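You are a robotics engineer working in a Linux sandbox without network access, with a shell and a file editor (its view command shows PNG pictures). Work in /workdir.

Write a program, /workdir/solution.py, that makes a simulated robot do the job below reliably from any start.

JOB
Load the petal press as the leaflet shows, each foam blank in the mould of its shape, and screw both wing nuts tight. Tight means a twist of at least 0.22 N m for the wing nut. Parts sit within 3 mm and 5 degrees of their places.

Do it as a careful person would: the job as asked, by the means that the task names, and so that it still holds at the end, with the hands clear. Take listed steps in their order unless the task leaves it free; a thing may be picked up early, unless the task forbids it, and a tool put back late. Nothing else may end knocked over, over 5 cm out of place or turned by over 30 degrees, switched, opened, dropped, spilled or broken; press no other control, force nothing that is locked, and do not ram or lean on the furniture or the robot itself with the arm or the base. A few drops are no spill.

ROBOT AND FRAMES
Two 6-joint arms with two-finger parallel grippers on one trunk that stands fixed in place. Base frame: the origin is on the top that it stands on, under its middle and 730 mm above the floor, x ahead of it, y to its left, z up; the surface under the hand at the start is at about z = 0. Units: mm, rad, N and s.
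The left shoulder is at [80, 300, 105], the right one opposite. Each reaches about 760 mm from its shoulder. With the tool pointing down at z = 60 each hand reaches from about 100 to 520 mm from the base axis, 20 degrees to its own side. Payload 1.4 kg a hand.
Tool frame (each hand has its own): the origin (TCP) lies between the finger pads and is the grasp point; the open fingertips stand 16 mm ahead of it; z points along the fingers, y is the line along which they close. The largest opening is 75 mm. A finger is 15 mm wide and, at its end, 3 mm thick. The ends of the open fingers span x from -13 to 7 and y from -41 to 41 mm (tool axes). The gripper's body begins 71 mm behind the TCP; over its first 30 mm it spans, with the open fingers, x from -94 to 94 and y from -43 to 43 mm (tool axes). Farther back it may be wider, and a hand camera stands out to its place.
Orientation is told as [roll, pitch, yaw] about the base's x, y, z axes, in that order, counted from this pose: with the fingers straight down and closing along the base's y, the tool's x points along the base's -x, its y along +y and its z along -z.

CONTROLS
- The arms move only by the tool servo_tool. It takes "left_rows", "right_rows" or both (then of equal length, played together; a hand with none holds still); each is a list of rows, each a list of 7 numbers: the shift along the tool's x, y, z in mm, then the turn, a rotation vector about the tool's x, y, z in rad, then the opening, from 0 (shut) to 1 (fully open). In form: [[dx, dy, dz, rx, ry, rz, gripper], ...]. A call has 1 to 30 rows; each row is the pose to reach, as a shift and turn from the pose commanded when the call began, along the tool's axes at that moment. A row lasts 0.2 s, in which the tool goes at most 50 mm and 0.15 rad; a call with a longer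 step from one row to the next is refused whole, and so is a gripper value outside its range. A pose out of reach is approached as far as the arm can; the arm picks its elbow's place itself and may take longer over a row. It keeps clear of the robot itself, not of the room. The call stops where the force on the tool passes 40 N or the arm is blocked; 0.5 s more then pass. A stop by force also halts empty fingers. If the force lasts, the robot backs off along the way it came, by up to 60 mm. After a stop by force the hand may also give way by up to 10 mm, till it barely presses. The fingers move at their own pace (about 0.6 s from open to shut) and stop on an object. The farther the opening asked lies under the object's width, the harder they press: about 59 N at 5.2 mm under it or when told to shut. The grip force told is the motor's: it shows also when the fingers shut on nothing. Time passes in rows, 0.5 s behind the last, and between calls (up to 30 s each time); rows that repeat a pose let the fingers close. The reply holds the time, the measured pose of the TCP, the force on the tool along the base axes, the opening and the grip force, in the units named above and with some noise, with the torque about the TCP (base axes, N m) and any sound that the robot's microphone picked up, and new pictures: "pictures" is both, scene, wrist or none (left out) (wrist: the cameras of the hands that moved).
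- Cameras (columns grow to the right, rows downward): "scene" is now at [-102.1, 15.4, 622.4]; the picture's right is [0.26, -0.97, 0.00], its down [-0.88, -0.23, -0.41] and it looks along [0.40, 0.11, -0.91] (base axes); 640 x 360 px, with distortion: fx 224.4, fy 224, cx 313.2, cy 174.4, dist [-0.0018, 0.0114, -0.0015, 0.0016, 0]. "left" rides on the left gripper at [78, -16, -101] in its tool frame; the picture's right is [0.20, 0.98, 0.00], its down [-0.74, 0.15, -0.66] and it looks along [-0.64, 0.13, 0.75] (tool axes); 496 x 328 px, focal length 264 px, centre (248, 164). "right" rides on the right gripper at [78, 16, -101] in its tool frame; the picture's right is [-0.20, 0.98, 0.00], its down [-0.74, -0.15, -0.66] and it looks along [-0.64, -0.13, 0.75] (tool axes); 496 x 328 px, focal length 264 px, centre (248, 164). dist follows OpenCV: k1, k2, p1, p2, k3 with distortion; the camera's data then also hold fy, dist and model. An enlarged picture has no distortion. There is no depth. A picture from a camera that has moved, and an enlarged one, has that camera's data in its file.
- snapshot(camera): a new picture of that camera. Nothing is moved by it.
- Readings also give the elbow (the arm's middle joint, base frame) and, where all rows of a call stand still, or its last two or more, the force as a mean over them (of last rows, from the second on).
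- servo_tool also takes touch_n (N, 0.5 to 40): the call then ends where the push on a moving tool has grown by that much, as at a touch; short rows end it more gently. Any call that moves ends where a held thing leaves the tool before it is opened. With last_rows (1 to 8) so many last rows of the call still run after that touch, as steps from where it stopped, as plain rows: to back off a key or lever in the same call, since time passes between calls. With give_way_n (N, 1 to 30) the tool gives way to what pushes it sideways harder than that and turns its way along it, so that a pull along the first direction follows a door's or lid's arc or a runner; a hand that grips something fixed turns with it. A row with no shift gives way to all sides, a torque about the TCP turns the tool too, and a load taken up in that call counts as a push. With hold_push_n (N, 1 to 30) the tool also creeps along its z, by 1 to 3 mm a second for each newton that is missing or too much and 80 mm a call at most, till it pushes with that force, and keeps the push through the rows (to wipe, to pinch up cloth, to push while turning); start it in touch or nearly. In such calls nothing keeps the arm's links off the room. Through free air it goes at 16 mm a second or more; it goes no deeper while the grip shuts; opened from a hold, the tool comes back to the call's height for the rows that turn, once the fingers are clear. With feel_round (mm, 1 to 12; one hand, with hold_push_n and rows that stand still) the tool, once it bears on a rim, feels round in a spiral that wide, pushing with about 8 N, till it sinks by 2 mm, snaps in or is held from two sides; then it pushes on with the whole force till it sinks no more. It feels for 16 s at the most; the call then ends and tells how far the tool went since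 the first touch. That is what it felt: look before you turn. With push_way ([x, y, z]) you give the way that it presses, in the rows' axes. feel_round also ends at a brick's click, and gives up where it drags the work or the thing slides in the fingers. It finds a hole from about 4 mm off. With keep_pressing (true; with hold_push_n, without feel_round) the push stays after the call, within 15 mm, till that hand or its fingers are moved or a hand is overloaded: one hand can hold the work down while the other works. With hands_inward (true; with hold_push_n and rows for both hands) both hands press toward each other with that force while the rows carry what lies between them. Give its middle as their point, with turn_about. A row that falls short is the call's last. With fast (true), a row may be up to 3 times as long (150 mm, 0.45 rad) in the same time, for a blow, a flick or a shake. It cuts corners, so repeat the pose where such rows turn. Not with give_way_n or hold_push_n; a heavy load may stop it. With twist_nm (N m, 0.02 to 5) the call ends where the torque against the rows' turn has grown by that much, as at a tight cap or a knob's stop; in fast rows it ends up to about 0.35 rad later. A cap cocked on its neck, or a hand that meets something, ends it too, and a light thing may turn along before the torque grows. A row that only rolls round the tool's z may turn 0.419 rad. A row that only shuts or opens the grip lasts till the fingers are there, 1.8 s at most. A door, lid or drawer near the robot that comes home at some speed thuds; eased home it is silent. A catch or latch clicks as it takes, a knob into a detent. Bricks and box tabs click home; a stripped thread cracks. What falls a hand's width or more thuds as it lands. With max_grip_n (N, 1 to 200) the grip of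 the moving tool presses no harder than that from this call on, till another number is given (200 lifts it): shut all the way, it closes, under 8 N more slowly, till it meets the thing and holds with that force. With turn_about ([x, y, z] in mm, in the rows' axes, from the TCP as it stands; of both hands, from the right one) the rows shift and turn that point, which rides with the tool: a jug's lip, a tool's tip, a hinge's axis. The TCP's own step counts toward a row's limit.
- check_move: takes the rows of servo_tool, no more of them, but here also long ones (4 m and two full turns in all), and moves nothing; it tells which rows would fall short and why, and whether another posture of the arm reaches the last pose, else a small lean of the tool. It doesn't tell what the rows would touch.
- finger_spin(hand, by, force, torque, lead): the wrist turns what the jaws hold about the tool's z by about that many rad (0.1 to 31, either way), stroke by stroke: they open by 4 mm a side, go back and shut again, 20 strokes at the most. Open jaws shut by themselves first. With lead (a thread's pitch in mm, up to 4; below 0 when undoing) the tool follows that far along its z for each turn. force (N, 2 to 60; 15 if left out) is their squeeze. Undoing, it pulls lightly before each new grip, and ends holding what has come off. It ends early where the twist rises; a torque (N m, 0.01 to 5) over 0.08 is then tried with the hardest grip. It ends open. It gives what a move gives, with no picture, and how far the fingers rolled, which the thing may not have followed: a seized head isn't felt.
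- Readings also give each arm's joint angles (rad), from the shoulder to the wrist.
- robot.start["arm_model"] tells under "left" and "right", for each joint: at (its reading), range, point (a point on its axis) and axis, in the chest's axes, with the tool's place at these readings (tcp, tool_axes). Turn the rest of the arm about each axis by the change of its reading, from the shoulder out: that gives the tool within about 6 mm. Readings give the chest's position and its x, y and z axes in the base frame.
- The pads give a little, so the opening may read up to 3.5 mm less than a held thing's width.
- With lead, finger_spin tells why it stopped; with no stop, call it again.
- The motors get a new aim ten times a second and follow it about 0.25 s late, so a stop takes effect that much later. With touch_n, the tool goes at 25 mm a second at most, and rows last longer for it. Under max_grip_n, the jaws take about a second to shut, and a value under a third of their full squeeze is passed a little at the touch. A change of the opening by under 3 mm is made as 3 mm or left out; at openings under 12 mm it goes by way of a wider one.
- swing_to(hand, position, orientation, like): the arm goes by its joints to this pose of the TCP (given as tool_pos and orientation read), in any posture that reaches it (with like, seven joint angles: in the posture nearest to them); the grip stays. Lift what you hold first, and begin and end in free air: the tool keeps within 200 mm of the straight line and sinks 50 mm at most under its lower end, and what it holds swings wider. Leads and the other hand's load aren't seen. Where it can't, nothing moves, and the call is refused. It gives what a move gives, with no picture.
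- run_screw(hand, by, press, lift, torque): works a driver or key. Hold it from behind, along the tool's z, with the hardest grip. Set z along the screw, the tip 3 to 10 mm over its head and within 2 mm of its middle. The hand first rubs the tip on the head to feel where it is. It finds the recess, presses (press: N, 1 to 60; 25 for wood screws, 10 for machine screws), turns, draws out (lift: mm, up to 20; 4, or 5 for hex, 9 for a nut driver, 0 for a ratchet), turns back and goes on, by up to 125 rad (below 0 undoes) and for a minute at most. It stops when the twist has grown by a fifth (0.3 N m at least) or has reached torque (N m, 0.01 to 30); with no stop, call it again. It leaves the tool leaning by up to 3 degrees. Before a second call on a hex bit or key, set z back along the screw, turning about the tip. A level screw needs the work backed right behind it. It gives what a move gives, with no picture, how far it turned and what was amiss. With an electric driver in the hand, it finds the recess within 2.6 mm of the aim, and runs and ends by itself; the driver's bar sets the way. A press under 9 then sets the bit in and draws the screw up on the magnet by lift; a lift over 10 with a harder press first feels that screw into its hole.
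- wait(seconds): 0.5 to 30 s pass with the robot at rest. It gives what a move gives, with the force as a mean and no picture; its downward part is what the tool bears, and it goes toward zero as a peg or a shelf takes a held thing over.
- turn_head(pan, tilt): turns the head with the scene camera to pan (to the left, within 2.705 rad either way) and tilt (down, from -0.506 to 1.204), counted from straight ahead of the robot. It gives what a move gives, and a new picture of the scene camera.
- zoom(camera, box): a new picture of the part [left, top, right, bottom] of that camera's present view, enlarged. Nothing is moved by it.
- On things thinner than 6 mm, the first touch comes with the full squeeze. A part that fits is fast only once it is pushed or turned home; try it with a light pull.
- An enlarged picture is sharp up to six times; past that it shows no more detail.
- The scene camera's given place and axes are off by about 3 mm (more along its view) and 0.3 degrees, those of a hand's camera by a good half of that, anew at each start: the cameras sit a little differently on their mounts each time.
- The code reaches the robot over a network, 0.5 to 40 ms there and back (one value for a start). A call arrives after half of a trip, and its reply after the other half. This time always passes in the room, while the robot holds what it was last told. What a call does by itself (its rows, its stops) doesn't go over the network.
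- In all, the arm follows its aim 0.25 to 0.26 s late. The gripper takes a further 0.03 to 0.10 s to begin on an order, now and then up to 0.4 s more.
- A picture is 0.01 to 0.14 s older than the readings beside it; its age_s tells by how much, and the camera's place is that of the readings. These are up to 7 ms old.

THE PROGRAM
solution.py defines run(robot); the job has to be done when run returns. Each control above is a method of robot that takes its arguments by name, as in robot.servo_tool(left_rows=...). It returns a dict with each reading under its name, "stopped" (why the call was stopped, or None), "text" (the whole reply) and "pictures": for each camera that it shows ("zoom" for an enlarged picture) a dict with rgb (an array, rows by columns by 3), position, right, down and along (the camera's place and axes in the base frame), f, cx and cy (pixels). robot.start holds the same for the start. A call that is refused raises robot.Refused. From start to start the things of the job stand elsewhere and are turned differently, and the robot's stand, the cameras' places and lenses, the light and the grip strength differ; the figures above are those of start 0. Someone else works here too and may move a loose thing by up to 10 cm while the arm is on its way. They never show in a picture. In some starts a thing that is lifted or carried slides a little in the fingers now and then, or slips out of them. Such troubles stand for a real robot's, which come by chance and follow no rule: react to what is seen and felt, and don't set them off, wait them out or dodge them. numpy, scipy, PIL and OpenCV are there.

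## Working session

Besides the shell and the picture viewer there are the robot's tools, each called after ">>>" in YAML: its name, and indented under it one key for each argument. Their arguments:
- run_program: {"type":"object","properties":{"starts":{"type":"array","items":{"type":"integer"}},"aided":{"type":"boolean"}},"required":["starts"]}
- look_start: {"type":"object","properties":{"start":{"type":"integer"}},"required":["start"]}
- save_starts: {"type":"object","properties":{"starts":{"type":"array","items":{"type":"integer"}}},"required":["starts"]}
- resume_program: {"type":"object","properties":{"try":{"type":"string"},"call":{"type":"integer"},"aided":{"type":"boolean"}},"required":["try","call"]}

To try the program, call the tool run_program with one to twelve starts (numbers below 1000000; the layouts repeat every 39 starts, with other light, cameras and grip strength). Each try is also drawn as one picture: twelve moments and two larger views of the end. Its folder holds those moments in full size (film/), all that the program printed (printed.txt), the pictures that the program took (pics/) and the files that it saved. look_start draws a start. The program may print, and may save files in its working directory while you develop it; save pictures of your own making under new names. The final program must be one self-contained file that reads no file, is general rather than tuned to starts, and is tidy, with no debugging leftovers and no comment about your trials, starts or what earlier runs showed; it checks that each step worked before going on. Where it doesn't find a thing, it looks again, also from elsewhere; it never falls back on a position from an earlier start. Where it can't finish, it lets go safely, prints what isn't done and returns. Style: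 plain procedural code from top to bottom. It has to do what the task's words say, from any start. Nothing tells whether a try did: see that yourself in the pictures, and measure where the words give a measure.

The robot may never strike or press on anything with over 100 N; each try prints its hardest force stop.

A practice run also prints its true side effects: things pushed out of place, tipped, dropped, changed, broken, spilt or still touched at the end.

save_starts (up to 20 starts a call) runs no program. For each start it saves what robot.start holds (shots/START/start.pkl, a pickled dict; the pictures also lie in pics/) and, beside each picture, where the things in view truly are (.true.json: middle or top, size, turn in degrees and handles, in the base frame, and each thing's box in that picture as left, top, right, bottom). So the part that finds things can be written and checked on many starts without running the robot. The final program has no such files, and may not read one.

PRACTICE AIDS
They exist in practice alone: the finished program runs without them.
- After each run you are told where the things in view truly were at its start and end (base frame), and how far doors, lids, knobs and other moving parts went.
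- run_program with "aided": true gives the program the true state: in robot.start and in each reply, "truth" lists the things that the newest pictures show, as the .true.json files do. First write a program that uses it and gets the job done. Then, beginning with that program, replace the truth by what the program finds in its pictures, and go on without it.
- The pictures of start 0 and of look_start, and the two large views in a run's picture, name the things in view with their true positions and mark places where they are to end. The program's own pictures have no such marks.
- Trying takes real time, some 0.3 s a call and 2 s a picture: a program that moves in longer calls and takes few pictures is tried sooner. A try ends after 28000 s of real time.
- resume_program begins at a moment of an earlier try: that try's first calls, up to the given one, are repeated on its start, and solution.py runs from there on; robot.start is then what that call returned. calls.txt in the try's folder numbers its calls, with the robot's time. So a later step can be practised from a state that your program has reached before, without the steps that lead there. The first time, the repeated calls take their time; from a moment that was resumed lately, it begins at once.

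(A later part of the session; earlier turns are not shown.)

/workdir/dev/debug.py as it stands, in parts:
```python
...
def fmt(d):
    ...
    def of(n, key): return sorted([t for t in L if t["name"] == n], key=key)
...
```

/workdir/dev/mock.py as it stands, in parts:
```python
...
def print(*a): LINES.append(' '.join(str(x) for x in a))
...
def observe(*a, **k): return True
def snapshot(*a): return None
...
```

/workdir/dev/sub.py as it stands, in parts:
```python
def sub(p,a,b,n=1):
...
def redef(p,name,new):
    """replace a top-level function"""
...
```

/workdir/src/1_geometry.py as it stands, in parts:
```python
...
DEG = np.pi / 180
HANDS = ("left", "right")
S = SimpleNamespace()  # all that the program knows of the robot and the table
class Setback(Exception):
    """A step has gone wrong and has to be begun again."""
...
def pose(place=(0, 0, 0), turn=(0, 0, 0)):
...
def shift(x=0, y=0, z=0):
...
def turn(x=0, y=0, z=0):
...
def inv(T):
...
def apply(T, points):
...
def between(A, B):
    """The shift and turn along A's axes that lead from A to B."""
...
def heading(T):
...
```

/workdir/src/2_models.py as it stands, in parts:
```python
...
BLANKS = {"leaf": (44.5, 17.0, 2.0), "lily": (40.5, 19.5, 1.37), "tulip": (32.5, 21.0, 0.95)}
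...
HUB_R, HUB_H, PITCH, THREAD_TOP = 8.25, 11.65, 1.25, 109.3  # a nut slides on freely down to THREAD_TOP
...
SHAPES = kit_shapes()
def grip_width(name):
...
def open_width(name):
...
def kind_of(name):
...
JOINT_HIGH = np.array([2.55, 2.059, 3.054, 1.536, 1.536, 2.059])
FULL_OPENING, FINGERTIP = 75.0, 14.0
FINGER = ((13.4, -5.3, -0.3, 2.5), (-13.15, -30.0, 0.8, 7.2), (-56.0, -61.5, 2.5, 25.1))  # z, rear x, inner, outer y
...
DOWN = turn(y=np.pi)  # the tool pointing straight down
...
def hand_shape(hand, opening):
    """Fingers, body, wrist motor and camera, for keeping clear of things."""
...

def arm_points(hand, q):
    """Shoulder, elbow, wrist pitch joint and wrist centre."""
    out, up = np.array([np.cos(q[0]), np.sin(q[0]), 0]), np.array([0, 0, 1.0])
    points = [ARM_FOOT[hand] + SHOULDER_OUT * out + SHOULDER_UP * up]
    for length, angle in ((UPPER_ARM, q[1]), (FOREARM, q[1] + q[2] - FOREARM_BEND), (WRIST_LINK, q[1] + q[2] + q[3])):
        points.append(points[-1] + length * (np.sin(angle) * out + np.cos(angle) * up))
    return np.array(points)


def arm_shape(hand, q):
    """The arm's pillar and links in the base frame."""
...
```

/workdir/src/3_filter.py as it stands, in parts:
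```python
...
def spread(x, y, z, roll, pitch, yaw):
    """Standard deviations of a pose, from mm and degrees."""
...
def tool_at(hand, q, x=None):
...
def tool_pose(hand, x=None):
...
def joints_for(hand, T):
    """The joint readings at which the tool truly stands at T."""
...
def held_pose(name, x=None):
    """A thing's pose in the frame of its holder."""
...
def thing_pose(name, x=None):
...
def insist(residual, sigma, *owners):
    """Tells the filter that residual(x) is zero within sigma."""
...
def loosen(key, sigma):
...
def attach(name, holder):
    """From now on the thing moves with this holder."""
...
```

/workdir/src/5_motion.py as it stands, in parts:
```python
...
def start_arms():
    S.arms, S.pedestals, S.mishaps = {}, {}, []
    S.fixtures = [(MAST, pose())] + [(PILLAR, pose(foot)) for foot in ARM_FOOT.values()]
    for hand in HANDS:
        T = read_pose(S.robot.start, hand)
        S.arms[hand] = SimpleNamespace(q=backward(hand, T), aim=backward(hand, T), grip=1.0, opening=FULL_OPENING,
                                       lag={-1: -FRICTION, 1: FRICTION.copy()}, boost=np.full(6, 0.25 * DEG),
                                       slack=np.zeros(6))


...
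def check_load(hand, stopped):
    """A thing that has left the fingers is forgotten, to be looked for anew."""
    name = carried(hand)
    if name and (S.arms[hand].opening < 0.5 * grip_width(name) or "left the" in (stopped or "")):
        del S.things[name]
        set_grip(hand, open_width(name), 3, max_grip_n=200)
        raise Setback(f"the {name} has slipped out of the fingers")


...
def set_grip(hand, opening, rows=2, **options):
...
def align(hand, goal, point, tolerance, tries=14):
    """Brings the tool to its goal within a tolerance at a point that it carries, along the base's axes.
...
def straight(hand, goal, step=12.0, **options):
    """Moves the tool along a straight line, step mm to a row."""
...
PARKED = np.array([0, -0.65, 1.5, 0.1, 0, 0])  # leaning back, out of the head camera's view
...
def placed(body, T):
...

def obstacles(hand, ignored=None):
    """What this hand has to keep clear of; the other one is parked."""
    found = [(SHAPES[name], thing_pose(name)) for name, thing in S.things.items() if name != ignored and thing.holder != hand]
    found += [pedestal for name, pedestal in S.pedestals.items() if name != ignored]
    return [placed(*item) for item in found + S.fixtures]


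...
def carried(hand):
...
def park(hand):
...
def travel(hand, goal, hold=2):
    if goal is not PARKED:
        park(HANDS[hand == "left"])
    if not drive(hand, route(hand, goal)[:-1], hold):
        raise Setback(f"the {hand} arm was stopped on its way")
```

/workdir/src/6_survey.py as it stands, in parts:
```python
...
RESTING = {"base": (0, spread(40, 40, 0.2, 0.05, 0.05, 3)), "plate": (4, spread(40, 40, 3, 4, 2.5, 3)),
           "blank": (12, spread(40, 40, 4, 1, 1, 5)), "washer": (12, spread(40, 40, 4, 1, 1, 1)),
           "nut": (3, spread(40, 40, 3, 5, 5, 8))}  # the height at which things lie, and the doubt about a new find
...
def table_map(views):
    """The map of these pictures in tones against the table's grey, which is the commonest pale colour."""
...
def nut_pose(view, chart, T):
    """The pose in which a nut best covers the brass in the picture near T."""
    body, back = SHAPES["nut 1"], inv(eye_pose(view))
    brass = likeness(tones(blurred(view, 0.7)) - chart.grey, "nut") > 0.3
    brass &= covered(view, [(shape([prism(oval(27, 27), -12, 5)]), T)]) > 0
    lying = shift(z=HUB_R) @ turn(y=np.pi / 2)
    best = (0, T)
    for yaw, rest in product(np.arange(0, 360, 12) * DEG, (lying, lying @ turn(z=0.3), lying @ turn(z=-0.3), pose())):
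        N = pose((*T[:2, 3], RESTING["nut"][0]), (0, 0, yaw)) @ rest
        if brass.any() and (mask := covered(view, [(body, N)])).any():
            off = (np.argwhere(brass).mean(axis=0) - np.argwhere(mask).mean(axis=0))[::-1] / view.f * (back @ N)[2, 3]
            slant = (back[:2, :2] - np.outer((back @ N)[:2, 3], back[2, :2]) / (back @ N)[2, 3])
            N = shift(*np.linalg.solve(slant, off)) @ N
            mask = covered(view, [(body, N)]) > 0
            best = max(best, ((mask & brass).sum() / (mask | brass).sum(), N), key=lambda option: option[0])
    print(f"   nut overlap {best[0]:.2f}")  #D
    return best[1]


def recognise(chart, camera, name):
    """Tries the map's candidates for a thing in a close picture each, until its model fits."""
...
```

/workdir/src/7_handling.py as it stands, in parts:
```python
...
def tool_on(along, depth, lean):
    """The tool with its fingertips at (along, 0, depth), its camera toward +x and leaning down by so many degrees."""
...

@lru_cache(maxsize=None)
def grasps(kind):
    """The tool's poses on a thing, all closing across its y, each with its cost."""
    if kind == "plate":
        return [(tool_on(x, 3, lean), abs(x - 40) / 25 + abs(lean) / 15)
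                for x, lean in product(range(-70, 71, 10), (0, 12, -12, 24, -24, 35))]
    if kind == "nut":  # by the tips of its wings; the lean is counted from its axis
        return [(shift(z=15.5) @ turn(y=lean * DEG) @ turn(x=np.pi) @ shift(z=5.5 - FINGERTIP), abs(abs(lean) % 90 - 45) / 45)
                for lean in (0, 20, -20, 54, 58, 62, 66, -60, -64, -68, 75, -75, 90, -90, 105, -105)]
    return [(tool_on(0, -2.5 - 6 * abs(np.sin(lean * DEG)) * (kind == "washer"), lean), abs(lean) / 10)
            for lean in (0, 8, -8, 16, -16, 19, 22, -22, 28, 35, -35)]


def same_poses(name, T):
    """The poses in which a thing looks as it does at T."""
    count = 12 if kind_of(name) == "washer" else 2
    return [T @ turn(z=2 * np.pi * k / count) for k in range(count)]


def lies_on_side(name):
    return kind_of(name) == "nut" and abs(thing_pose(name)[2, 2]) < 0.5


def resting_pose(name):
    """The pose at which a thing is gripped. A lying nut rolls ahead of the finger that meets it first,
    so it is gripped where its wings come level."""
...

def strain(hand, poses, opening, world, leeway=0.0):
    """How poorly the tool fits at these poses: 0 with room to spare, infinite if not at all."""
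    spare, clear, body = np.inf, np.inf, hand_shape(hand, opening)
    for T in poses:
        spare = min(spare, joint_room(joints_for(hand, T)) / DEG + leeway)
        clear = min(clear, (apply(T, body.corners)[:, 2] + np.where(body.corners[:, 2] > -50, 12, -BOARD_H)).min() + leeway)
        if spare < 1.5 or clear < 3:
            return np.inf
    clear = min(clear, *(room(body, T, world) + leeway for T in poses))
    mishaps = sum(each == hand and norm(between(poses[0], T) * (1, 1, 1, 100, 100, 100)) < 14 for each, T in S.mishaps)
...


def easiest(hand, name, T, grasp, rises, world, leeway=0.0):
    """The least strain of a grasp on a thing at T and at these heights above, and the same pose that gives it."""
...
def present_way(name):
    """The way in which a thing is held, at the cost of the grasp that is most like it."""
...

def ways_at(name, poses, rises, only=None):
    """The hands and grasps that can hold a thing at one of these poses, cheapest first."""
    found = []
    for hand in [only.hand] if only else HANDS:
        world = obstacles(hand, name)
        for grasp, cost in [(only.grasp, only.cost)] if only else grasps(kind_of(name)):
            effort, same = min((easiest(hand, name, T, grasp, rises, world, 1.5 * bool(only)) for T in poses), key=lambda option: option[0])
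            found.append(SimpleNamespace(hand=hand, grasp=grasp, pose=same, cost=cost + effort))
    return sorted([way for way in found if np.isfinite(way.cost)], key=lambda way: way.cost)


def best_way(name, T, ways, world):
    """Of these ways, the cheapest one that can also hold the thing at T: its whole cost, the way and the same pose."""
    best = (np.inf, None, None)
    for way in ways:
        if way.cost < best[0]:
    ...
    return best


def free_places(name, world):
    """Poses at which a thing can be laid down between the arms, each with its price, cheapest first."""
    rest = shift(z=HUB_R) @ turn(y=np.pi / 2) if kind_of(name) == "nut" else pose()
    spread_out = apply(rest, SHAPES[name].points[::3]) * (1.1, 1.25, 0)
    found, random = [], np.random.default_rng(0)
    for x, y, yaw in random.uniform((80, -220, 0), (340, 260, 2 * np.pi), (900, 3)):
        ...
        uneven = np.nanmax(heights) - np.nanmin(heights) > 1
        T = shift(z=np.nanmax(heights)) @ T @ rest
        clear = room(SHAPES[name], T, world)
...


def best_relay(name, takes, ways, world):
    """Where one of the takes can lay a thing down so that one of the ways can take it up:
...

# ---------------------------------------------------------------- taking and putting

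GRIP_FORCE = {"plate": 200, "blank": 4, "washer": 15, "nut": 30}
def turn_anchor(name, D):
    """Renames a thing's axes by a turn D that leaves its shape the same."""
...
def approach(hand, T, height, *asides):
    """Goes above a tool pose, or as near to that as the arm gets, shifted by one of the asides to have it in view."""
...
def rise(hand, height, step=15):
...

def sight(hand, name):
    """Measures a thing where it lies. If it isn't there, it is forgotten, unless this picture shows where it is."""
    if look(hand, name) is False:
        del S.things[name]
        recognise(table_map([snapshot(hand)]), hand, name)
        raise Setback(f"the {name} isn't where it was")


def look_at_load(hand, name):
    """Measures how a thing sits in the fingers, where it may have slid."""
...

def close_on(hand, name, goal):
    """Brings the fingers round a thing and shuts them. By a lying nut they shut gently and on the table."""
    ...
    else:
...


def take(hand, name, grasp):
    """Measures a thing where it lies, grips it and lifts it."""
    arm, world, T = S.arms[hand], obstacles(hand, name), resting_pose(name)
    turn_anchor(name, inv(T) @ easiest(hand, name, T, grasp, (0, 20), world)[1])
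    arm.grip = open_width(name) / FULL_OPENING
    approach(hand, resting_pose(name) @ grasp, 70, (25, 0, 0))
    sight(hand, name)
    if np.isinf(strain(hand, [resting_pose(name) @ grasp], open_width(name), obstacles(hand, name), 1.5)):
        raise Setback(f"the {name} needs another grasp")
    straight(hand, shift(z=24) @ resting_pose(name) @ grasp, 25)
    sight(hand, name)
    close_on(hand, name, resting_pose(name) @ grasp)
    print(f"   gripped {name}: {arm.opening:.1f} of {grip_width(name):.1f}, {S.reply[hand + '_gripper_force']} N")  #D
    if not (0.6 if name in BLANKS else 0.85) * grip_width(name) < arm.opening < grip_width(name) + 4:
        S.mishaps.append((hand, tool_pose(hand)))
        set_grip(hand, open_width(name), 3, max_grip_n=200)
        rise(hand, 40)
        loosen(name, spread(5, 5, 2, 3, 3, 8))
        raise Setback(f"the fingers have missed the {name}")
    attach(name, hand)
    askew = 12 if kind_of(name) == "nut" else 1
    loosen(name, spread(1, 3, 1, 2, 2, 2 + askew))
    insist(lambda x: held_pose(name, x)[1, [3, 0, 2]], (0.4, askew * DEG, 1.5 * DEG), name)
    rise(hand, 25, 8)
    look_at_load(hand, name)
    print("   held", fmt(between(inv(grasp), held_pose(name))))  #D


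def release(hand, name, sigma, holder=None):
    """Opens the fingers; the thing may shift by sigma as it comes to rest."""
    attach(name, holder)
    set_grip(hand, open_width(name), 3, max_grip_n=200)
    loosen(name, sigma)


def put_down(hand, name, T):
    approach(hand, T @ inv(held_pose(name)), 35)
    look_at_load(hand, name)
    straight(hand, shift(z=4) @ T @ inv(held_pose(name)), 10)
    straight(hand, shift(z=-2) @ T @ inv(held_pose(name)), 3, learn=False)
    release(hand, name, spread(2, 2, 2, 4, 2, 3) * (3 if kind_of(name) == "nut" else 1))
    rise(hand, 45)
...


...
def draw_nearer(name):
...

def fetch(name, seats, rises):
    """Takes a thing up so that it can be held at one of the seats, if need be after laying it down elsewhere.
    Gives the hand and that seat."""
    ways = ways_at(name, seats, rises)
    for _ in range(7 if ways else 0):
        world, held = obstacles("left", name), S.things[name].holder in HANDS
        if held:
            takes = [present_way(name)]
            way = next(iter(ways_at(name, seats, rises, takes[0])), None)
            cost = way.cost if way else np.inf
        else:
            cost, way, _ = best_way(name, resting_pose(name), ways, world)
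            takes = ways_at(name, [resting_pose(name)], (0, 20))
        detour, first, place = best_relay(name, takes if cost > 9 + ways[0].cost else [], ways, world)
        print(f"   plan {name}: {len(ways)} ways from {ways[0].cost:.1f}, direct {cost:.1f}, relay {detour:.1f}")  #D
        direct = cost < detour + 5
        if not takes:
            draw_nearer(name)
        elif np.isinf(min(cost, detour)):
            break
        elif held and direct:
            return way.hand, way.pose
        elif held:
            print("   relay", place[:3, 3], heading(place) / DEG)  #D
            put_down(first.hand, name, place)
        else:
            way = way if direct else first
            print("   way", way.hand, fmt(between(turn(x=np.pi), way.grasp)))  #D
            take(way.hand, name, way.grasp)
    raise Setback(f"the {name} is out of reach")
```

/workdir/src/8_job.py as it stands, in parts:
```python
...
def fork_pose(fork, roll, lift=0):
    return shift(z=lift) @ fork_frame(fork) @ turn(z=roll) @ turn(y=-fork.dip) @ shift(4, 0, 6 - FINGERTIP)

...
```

View /workdir/pics/a.png

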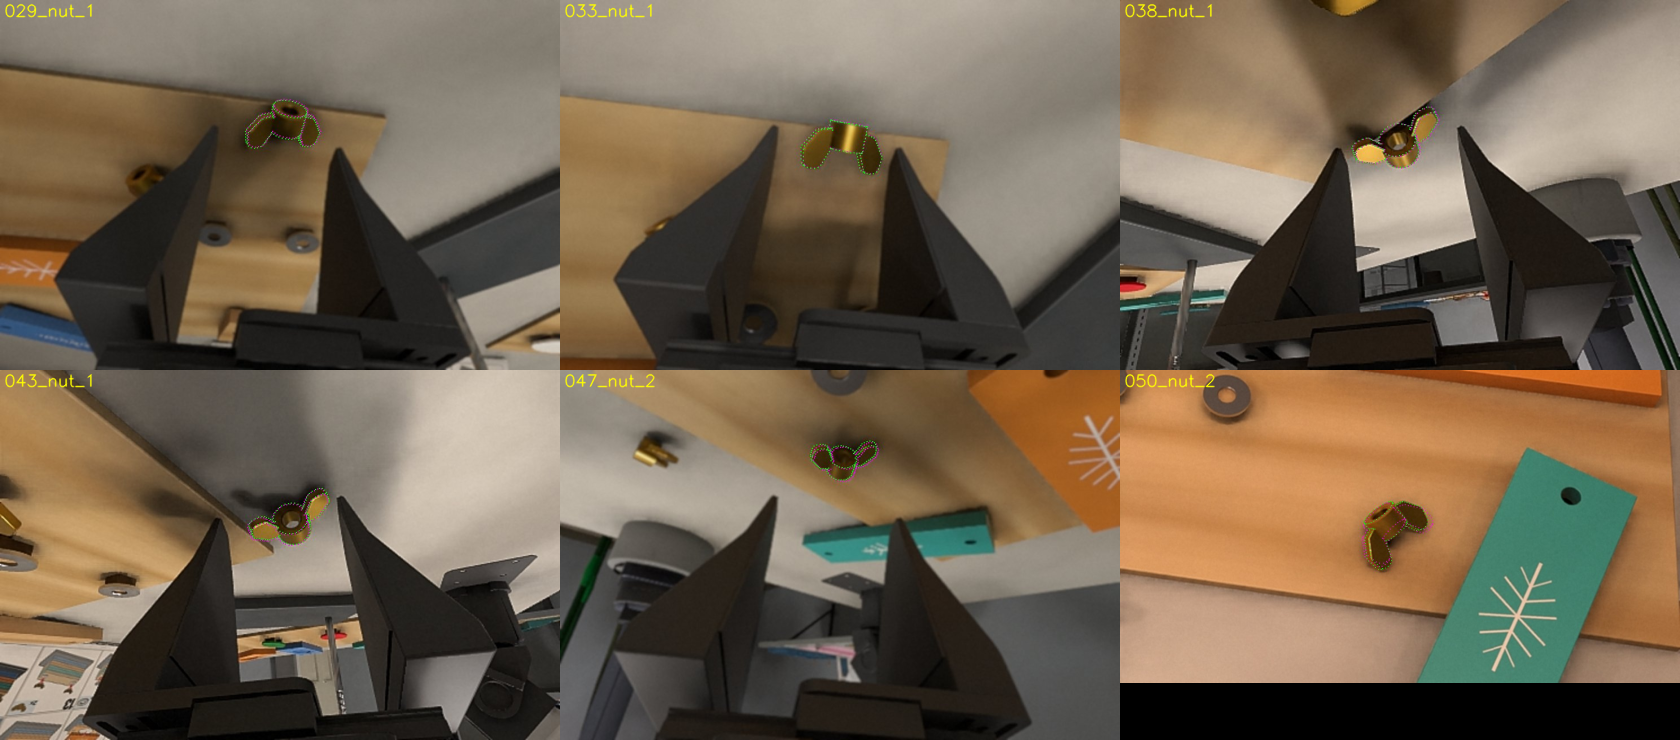

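```bash
cd /workdir && cat > /tmp/e.py <<'P'
import sys; sys.path.insert(0,'dev')
from sub import *
H='src/7_handling.py'; J='src/8_job.py'; M='src/5_motion.py'; G='src/2_models.py'; V='src/6_survey.py'
sub(G,'FULL_OPENING, FINGERTIP = 75.0, 14.0','FULL_OPENING, FINGERTIP = 75.0, 16.0')
sub(G,'''def arm_points(hand, q):''','''def other_hand(hand):
    return HANDS[hand == "left"]


def arm_points(hand, q):''')
sub(J,'shift(4, 0, 6 - FINGERTIP)','shift(4, 0, 8 - FINGERTIP)')
# motion
sub(M,'''slack=np.zeros(6))''','''slack=np.zeros(6), holding=0.0)''')
sub(M,'S.arms[hand].opening < 0.5 * grip_width(name)','S.arms[hand].opening < 0.6 * S.arms[hand].holding')
redef(M,'obstacles','''def limbs(hand, q, opening):
    """A hand and its arm at these joint readings: their shapes, each with its pose."""
    return [(hand_shape(hand, round(opening)), tool_at(hand, q)), (arm_shape(hand, q), pose())]


def obstacles(hand=None, ignored=None):
    """What there is to keep clear of. For a hand, that takes in the other one if it is holding something out."""
    found = [(SHAPES[name], thing_pose(name)) for name, thing in S.things.items() if name != ignored and thing.holder not in HANDS]
    found += [pedestal for name, pedestal in S.pedestals.items() if name != ignored]
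    other = other_hand(hand)
    if hand and carried(other):
        found += limbs(other, S.arms[other].q, S.arms[other].opening)
        found += [(SHAPES[name], thing_pose(name)) for name in {carried(other)} - {ignored}]
    return [placed(*item) for item in found + S.fixtures]
''')
sub(M,'''    if goal is not PARKED:
        park(HANDS[hand == "left"])''','''    if goal is not PARKED and not carried(other_hand(hand)):
        park(other_hand(hand))''')
# handling
s=open(H).read()
i=s.index('def lies_on_side('); j=s.index('def strain(')
s=s[:i]+s[j:]
i=s.index('def close_on('); j=s.index('def take(')
s=s[:i]+s[j:]
open(H,'w').write(s)
s=open(H).read()
i=s.index('@lru_cache(maxsize=None)\ndef grasps('); j=s.index('def same_poses(')
s=s[:i]+'''@lru_cache(maxsize=None)
def grasps(kind):
    """The tool's poses on a thing, each with its cost. They close across its y, or on the ends of a nut's hub."""
    if kind == "plate":
        return [(tool_on(x, 1.5, lean), abs(x - 40) / 25 + abs(lean) / 15)
                for x, lean in product(range(-70, 71, 10), (0, 12, -12, 24, -24, 35))]
    if kind == "nut":
        by_wings = [(shift(z=15.5) @ turn(y=lean * DEG) @ turn(x=np.pi) @ shift(z=7.5 - FINGERTIP), abs(lean) / 20)
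                    for lean in (0, 12, -12, 24, -24, 35, -35)]
        by_hub = [(shift(z=6.5) @ turn(z=lean * DEG) @ turn(y=(tilt - 90) * DEG) @ turn(z=side * np.pi / 2)
                   @ shift(z=4.5 - FINGERTIP), abs(lean) / 12 + abs(tilt) / 4)
                  for lean, tilt, side in product((0, 12, -12, 24, -24), (0, 10, -10), (1, -1))]
        return by_wings + by_hub
    return [(tool_on(0, -3 - 6 * abs(np.sin(lean * DEG)) * (kind == "washer"), lean), abs(lean) / 10)
            for lean in (0, 8, -8, 12, 16, -16, 19, 22, -22, 28, 35, -35)]


def holds(hand, name, grasp):
    """Whether the fingers have stopped at the width that this grasp should give."""
    if abs(grasp[2, 1]) > 0.7:
        return HUB_H - 2 < S.arms[hand].opening < HUB_H + 6
    return (0.6 if name in BLANKS else 0.85) * grip_width(name) < S.arms[hand].opening < grip_width(name) + 4


'''+s[j:]
open(H,'w').write(s)
redef(H,'ways_at','''def ways_at(name, poses, rises, only=None):
    """The hands and grasps that can hold a thing at one of these poses, cheapest first."""
    found, world = [], obstacles(ignored=name)
    options = [(only.hand, (only.grasp, only.cost))] if only else product(HANDS, grasps(kind_of(name)))
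    for hand, (grasp, cost) in options:
        effort, same = min((easiest(hand, name, T, grasp, rises, world, 1.5 * bool(only)) for T in poses), key=lambda option: option[0])
        found.append(SimpleNamespace(hand=hand, grasp=grasp, pose=same, cost=cost + effort))
    return sorted([way for way in found if np.isfinite(way.cost)], key=lambda way: way.cost)
''')
sub(H,'''    rest = shift(z=HUB_R) @ turn(y=np.pi / 2) if kind_of(name) == "nut" else pose()
    spread_out = apply(rest, SHAPES[name].points[::3]) * (1.1, 1.25, 0)
''','''    spread_out = SHAPES[name].points[::3] * (1.1, 1.25, 0)
''')
sub(H,'T = shift(z=np.nanmax(heights)) @ T @ rest','T = shift(z=np.nanmax(heights)) @ T')
sub(H,'''# ---------------------------------------------------------------- taking and putting''','''def best_meeting(name, giver, ways, world):
    """The pose in the air at which the other hand can best take a thing over: the cost, its grasp and that pose."""
    taker, best, random = other_hand(giver.hand), (np.inf, None, None), np.random.default_rng(0)
    for way in sorted(ways, key=lambda each: each.cost + 10 * (each.hand != taker))[:4]:
        for x, y, z, yaw, lean in random.uniform((220, -120, 170, -np.pi, -1.3), (400, 120, 280, np.pi, 1.3), (500, 5)):
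            tool = pose((x, y, z), (0, 0, yaw)) @ turn(y=lean) @ DOWN
            for T in same_poses(name, tool @ inv(way.grasp)):
                held = T @ giver.grasp
                cost = way.cost + abs(lean) + z / 100 + strain(giver.hand, [held, held @ shift(z=-50)], open_width(name), world)
                if cost < best[0]:
                    around = world + [placed(*part) for part in limbs(giver.hand, joints_for(giver.hand, held), 20)]
                    cost += strain(taker, [shift(z=rise) @ tool for rise in (0, 24, 60)], open_width(name), around)
                    best = min(best, (cost, way.grasp, T), key=lambda option: option[0])
    return best


# ---------------------------------------------------------------- taking and putting''')
redef(H,'sight','''def sight(hand, name):
    """Measures a thing where it lies. If it isn't there, it is forgotten, unless this picture shows where it is."""
    if observe(snapshot(hand), name, 0.45 if kind_of(name) == "nut" else 0.55) is False and not carried(other_hand(hand)):
        del S.things[name]
        recognise(table_map([snapshot(hand)]), hand, name)
        raise Setback(f"the {name} isn't where it was")
''')
redef(H,'take','''def take(hand, name, grasp):
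    """Measures a thing where it lies or where the other hand holds it out, grips it and gets it free."""
    arm, giver, T = S.arms[hand], S.things[name].holder, thing_pose(name)
    turn_anchor(name, inv(T) @ easiest(hand, name, T, grasp, (0, 20), obstacles(hand, name))[1])
    arm.grip = open_width(name) / FULL_OPENING
    approach(hand, thing_pose(name) @ grasp, 70, (25, 0, 0))
    sight(hand, name)
    if np.isinf(strain(hand, [thing_pose(name) @ grasp], open_width(name), obstacles(hand, name), 1.5)):
        raise Setback(f"the {name} needs another grasp")
    for height, step in ((24, 25), (3, 9)):
        straight(hand, shift(z=height) @ thing_pose(name) @ grasp, step)
        sight(hand, name)
    align(hand, thing_pose(name) @ grasp, (0, 0, FINGERTIP), spread(1.3, 1.3, 1.2, 2, 2, 2), 6)
    set_grip(hand, 0, 3, max_grip_n=GRIP_FORCE[kind_of(name)])
    print(f"   gripped {name}: {arm.opening:.1f} of {grip_width(name):.1f}, {S.reply[hand + '_gripper_force']} N")  #D
    if not holds(hand, name, grasp):
        S.mishaps.append((hand, tool_pose(hand)))
        set_grip(hand, open_width(name), 3, max_grip_n=200)
        rise(hand, 40)
        loosen(name, spread(5, 5, 2, 3, 3, 8))
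        raise Setback(f"the fingers have missed the {name}")
    attach(name, hand)
    arm.holding = arm.opening
    loosen(name, spread(1.5, 3, 1.5, 2, 2, 3))
    insist(lambda x: (held_pose(name, x) @ grasp)[1, [3, 0, 2]], np.array([0.4, DEG, 1.5 * DEG]) * (3 if kind_of(name) == "nut" else 1), name)
    if giver in HANDS:
        set_grip(giver, S.arms[giver].opening + 16, 3, max_grip_n=200)
        straight(giver, tool_pose(giver) @ shift(z=-50), 10)
        park(giver)
    else:
        rise(hand, 25, 8)
    look_at_load(hand, name)
    print("   held", fmt(between(inv(grasp), held_pose(name))))  #D


def hand_over(name, ways):
    """Holds a thing out to the other hand, which takes it in one of these ways."""
    giver = present_way(name)
    cost, grasp, T = best_meeting(name, giver, ways, obstacles(ignored=name))
    print("   meeting", cost, T is not None and (T[:3, 3], T[:3, 2], fmt(between(turn(x=np.pi), grasp))))  #D
    if np.isinf(cost):
        raise Setback(f"the {name} can't be handed over")
    travel(giver.hand, joints_for(giver.hand, T @ giver.grasp))
    look_at_load(giver.hand, name)
    take(other_hand(giver.hand), name, grasp)
''')
sub(H,'''spread(2, 2, 2, 4, 2, 3) * (3 if kind_of(name) == "nut" else 1))''','''spread(2, 2, 2, 4, 2, 3))''')
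s=open(H).read(); i=s.index('def fetch(')
open(H,'w').write(s[:i]+'''def fetch(name, seats, rises):
    """Takes a thing up so that it can be held at one of the seats, if need be after laying it down elsewhere or
    handing it over. Gives the hand and that seat."""
    ways = ways_at(name, seats, rises)
    for _ in range(8 if ways else 0):
        world, held = obstacles(ignored=name), S.things[name].holder in HANDS
        if held:
            takes = [present_way(name)]
            way = next(iter(ways_at(name, seats, rises, takes[0])), None)
            cost = way.cost if way else np.inf
        else:
            cost, way, _ = best_way(name, thing_pose(name), ways, world)
            takes = ways_at(name, [thing_pose(name)], (0, 20))
        upright = thing_pose(name)[2, 2] > 0.7
        detour, first, place = best_relay(name, takes if upright and cost > 9 + ways[0].cost else [], ways, world)
        print(f"   plan {name}: {len(ways)} ways from {ways[0].cost:.1f}, direct {cost:.1f}, relay {detour:.1f}")  #D
        if not takes:
            draw_nearer(name)
        elif not held:
            if np.isinf(min(cost, detour)):
                way = min(takes, key=lambda each: each.cost + 6 * (each.hand == ways[0].hand))
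            elif detour + 5 < cost:
                way = first
            print("   way", way.hand, fmt(between(turn(x=np.pi), way.grasp)))  #D
            take(way.hand, name, way.grasp)
        elif np.isinf(min(cost, detour)):
            hand_over(name, ways)
        elif detour + 5 < cost:
            print("   relay", place[:3, 3], heading(place) / DEG)  #D
            put_down(first.hand, name, place)
        else:
            return way.hand, way.pose
    raise Setback(f"the {name} is out of reach")


''')
sub(H,'''takes if upright and cost > 9 + ways[0].cost else []''','''takes if cost > 9 + ways[0].cost else []''')
sub(H,'''        upright = thing_pose(name)[2, 2] > 0.7
''','')
sub(H,'''    best = (np.inf, None, None)
    for count, (T, price) in enumerate(free_places(name, world) if takes else ()):''','''    best, takes = (np.inf, None, None), [way for way in takes if way.grasp[2, 2] < -0.5]
    for count, (T, price) in enumerate(free_places(name, world) if takes else ()):''')
sub(V,'''    lying = shift(z=HUB_R) @ turn(y=np.pi / 2)
    best = (0, T)
    for yaw, rest in product(np.arange(0, 360, 12) * DEG, (lying, lying @ turn(z=0.3), lying @ turn(z=-0.3), pose())):
        N = pose((*T[:2, 3], RESTING["nut"][0]), (0, 0, yaw)) @ rest
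''','''    best = (0, T)
    for yaw, (tilt, roll) in product(np.arange(0, 360, 12) * DEG, ((0, 0), (90, 0), (90, 19), (90, -19), (123, 0))):
        rest = turn(z=yaw) @ turn(y=tilt * DEG) @ turn(z=roll * DEG)
        N = shift(*T[:2, 3], RESTING["nut"][0] - apply(rest, body.corners)[:, 2].min()) @ rest
''')
P
python3 /tmp/e.py; grep -n "resting_pose\|ROUGHLY" src/*.py dev/mock.py; cat dev/mock.py
```

```text
"""Kinematic mock: python3 dev/mock.py 0,1,2 [seed]  -- runs the planner on known layouts."""
import sys, json, time as _t
ARGS = sys.argv[1:]
exec(open('/workdir/dev/load.py').read())
import builtins
LINES = []
def print(*a): LINES.append(' '.join(str(x) for x in a))
FRICTION[:] = 0; BACKLASH[:] = 0; SAG[:] = 0

def layout(n):
    L = {}
    for f in glob.glob(f'/workdir/shots/{n}/pics/*.true.json'):
        for t in json.load(open(f))['things']: L[(t['name'], tuple(t['centre']))] = t
    L = list(L.values())
    get = lambda name: [t for t in L if t['name'] == name]
    leaf, lily = get('leaf blank')[0], get('lily blank')[0]
    if not get('tulip blank'):
        L.append(dict(leaf, name='tulip blank', centre=list(2 * np.array(leaf['centre']) - lily['centre'])))
    boards = get('parts board')
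    if not any(b['centre'][1] > 250 for b in boards):
        boards.append(dict(centre=list(apply(pose(leaf['centre'], (0, 0, leaf['yaw'] * DEG)), (-100, 0, 0))), yaw=leaf['yaw']))
    if not any(b['centre'][1] < 250 for b in boards):
        w = np.mean([t['centre'] for t in get('washer')], axis=0)
        boards.append(dict(centre=list(w + (60, -99, 0)), yaw=-90))
    return L, boards

def setup(n, seed=None):
    L, boards = layout(n)
    S.arms = {h: SimpleNamespace(q=PARKED.copy(), aim=PARKED.copy(), grip=1.0, opening=75.0, lag={-1: np.zeros(6), 1: np.zeros(6)}, boost=np.zeros(6), slack=np.zeros(6)) for h in HANDS}
    S.pedestals = {}; S.fixtures = [(MAST, pose())] + [(PILLAR, pose(f)) for f in ARM_FOOT.values()]
    start_filter(); DBG.all_truth = L; truth_things(None)
    for name, t in DBG.named.items():
        if name.startswith('nut'):
            S.things[name].anchor = pose(t['centre'], (0, 0, t['yaw'] * DEG)) @ shift(z=-0.5) @ turn(x=np.pi / 2) @ shift(z=-11) @ turn(z=np.pi / 2)
    if seed is not None:
        rng = np.random.default_rng(seed * 100 + n)
        for h in HANDS: S.x[S.slot[h + ' zeros']] = rng.normal(size=6) * np.array([0.5, 0.5, 0.5, 3, 1.5, 2]) * DEG; S.x[S.slot[h + ' foot']] = rng.normal(size=3) * (8, 4, 3)
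    S.fixtures.append((LEAFLET, pose((526, thing_pose('base')[1, 3] - 20, 0))))
    S.ground = np.zeros(GRID.shape[:2])
    for b in boards:
        p = apply(inv(pose(b['centre'], (0, 0, b['yaw'] * DEG))), GRID)
        S.ground[(np.abs(p[..., 0]) < 155) & (np.abs(p[..., 1]) < 160)] = 6
    S.ground[norm(GRID[..., :2]) < 62] = np.nan
    for f in ARM_FOOT.values(): S.ground[(np.abs(GRID[..., 0] - f[0]) < 45) & (np.abs(GRID[..., 1] - f[1]) < 105)] = np.nan
    for name in S.things:
        near = outside(SHAPES[name], apply(inv(thing_pose(name)), GRID.reshape(-1, 3))) < 6
        S.ground[near.reshape(S.ground.shape)] = np.nan
        if kind_of(name) in ("blank", "washer"):
            S.pedestals[name] = (shape([prism(0.6 * SHAPES[name].solids[0].corners[:, :2], -PEDESTAL_H, 0, 6)]), thing_pose(name))
    S.reply = {h + '_gripper_force': 0 for h in HANDS}

def send(hand, aims, **o):
    arm = S.arms[hand]
    if (np.array(aims) < JOINT_LOW - 0.003).any() or (np.array(aims) > JOINT_HIGH + 0.003).any(): print('   LIMIT', hand, sys._getframe(3).f_code.co_name, np.array(aims)[-1] / DEG)
    arm.q = arm.aim = np.clip(aims[-1], JOINT_LOW, JOINT_HIGH)
    arm.opening = arm.grip * 75 if arm.grip or sys._getframe(2).f_code.co_name != 'take' and not carried(hand) else grip_width(CUR[0]) * (0.8 if CUR[0] in BLANKS else 1)
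    return True
def pulse(hand, change): return send(hand, [S.arms[hand].q + change])
def observe(*a, **k): return True
def snapshot(*a): return None
def zoom(*a): return None
def find(name):
    hand = min(HANDS, key=lambda each: norm(thing_pose(name)[:3, 3] - ARM_FOOT[each])); T = thing_pose(name)
    s = min((-1, 1), key=lambda s: norm(apply(T, (50 * s, 0, 0)) - ARM_FOOT[hand]))
    side = np.sign(apply(inv(T), ARM_FOOT[hand])[1])
    S.things[name].anchor = T @ shift(-45 * s) @ turn(z=s * side * 22 * DEG) @ shift(45 * s); print('   LIMIT drawn'); park(hand)
    return True
def screw(name): plan_fork(name); return True
CUR = [None]
def mock_run(n, seed=None):
    setup(n, seed); LINES.clear(); out = []
    for name, seat, mould in steps():
        CUR[0] = name; t0 = _t.process_time(); first = len(LINES); note = ''
        try:
            load(name, seat, mould)
            if kind_of(name) == 'nut': screw(name)
        except Setback as e:
            note = ' FAIL ' + str(e); set_thing(name, seat, spread(1, 1, 1, 1, 1, 1), 'base')
        ls = LINES[first:]
        plans = [l.split('ways from')[1].replace(' direct', '').replace(' relay', '') for l in ls if l.startswith('   plan')]
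        cost = max([min(float(v) for v in p.split(',')[1:]) for p in plans] or [0])
        margins = [float(l.split('margin=')[1].split()[0]) for l in ls if 'margin=' in l]
        least = min([float(l.split('least')[1].split()[0]) for l in ls if 'margin=' in l] or [30])
        bad = [l.strip() for l in ls if 'LIMIT' in l]
        dt = _t.process_time() - t0
        if note or cost > 22 or least < 3 or min(margins or [0]) < -6 or bad or dt > 25 or VERBOSE:
            out.append(f"  {name}:{';'.join(plans)} m={min(margins or [0]):.0f} least={least:.0f} {dt:.0f}s {bad[:1] or ''}{note}")
    return out
VERBOSE = 'v' in ARGS
if ARGS and ARGS[0][0].isdigit():
    for n in map(int, ARGS[0].split(',')):
        out = mock_run(n, int(ARGS[1]) if len(ARGS) > 1 and ARGS[1].isdigit() else None)
        builtins.print(f'layout {n}' + '\n'.join([''] + out), flush=True)
        if 'log' in ARGS: builtins.print('\n'.join(LINES))
```

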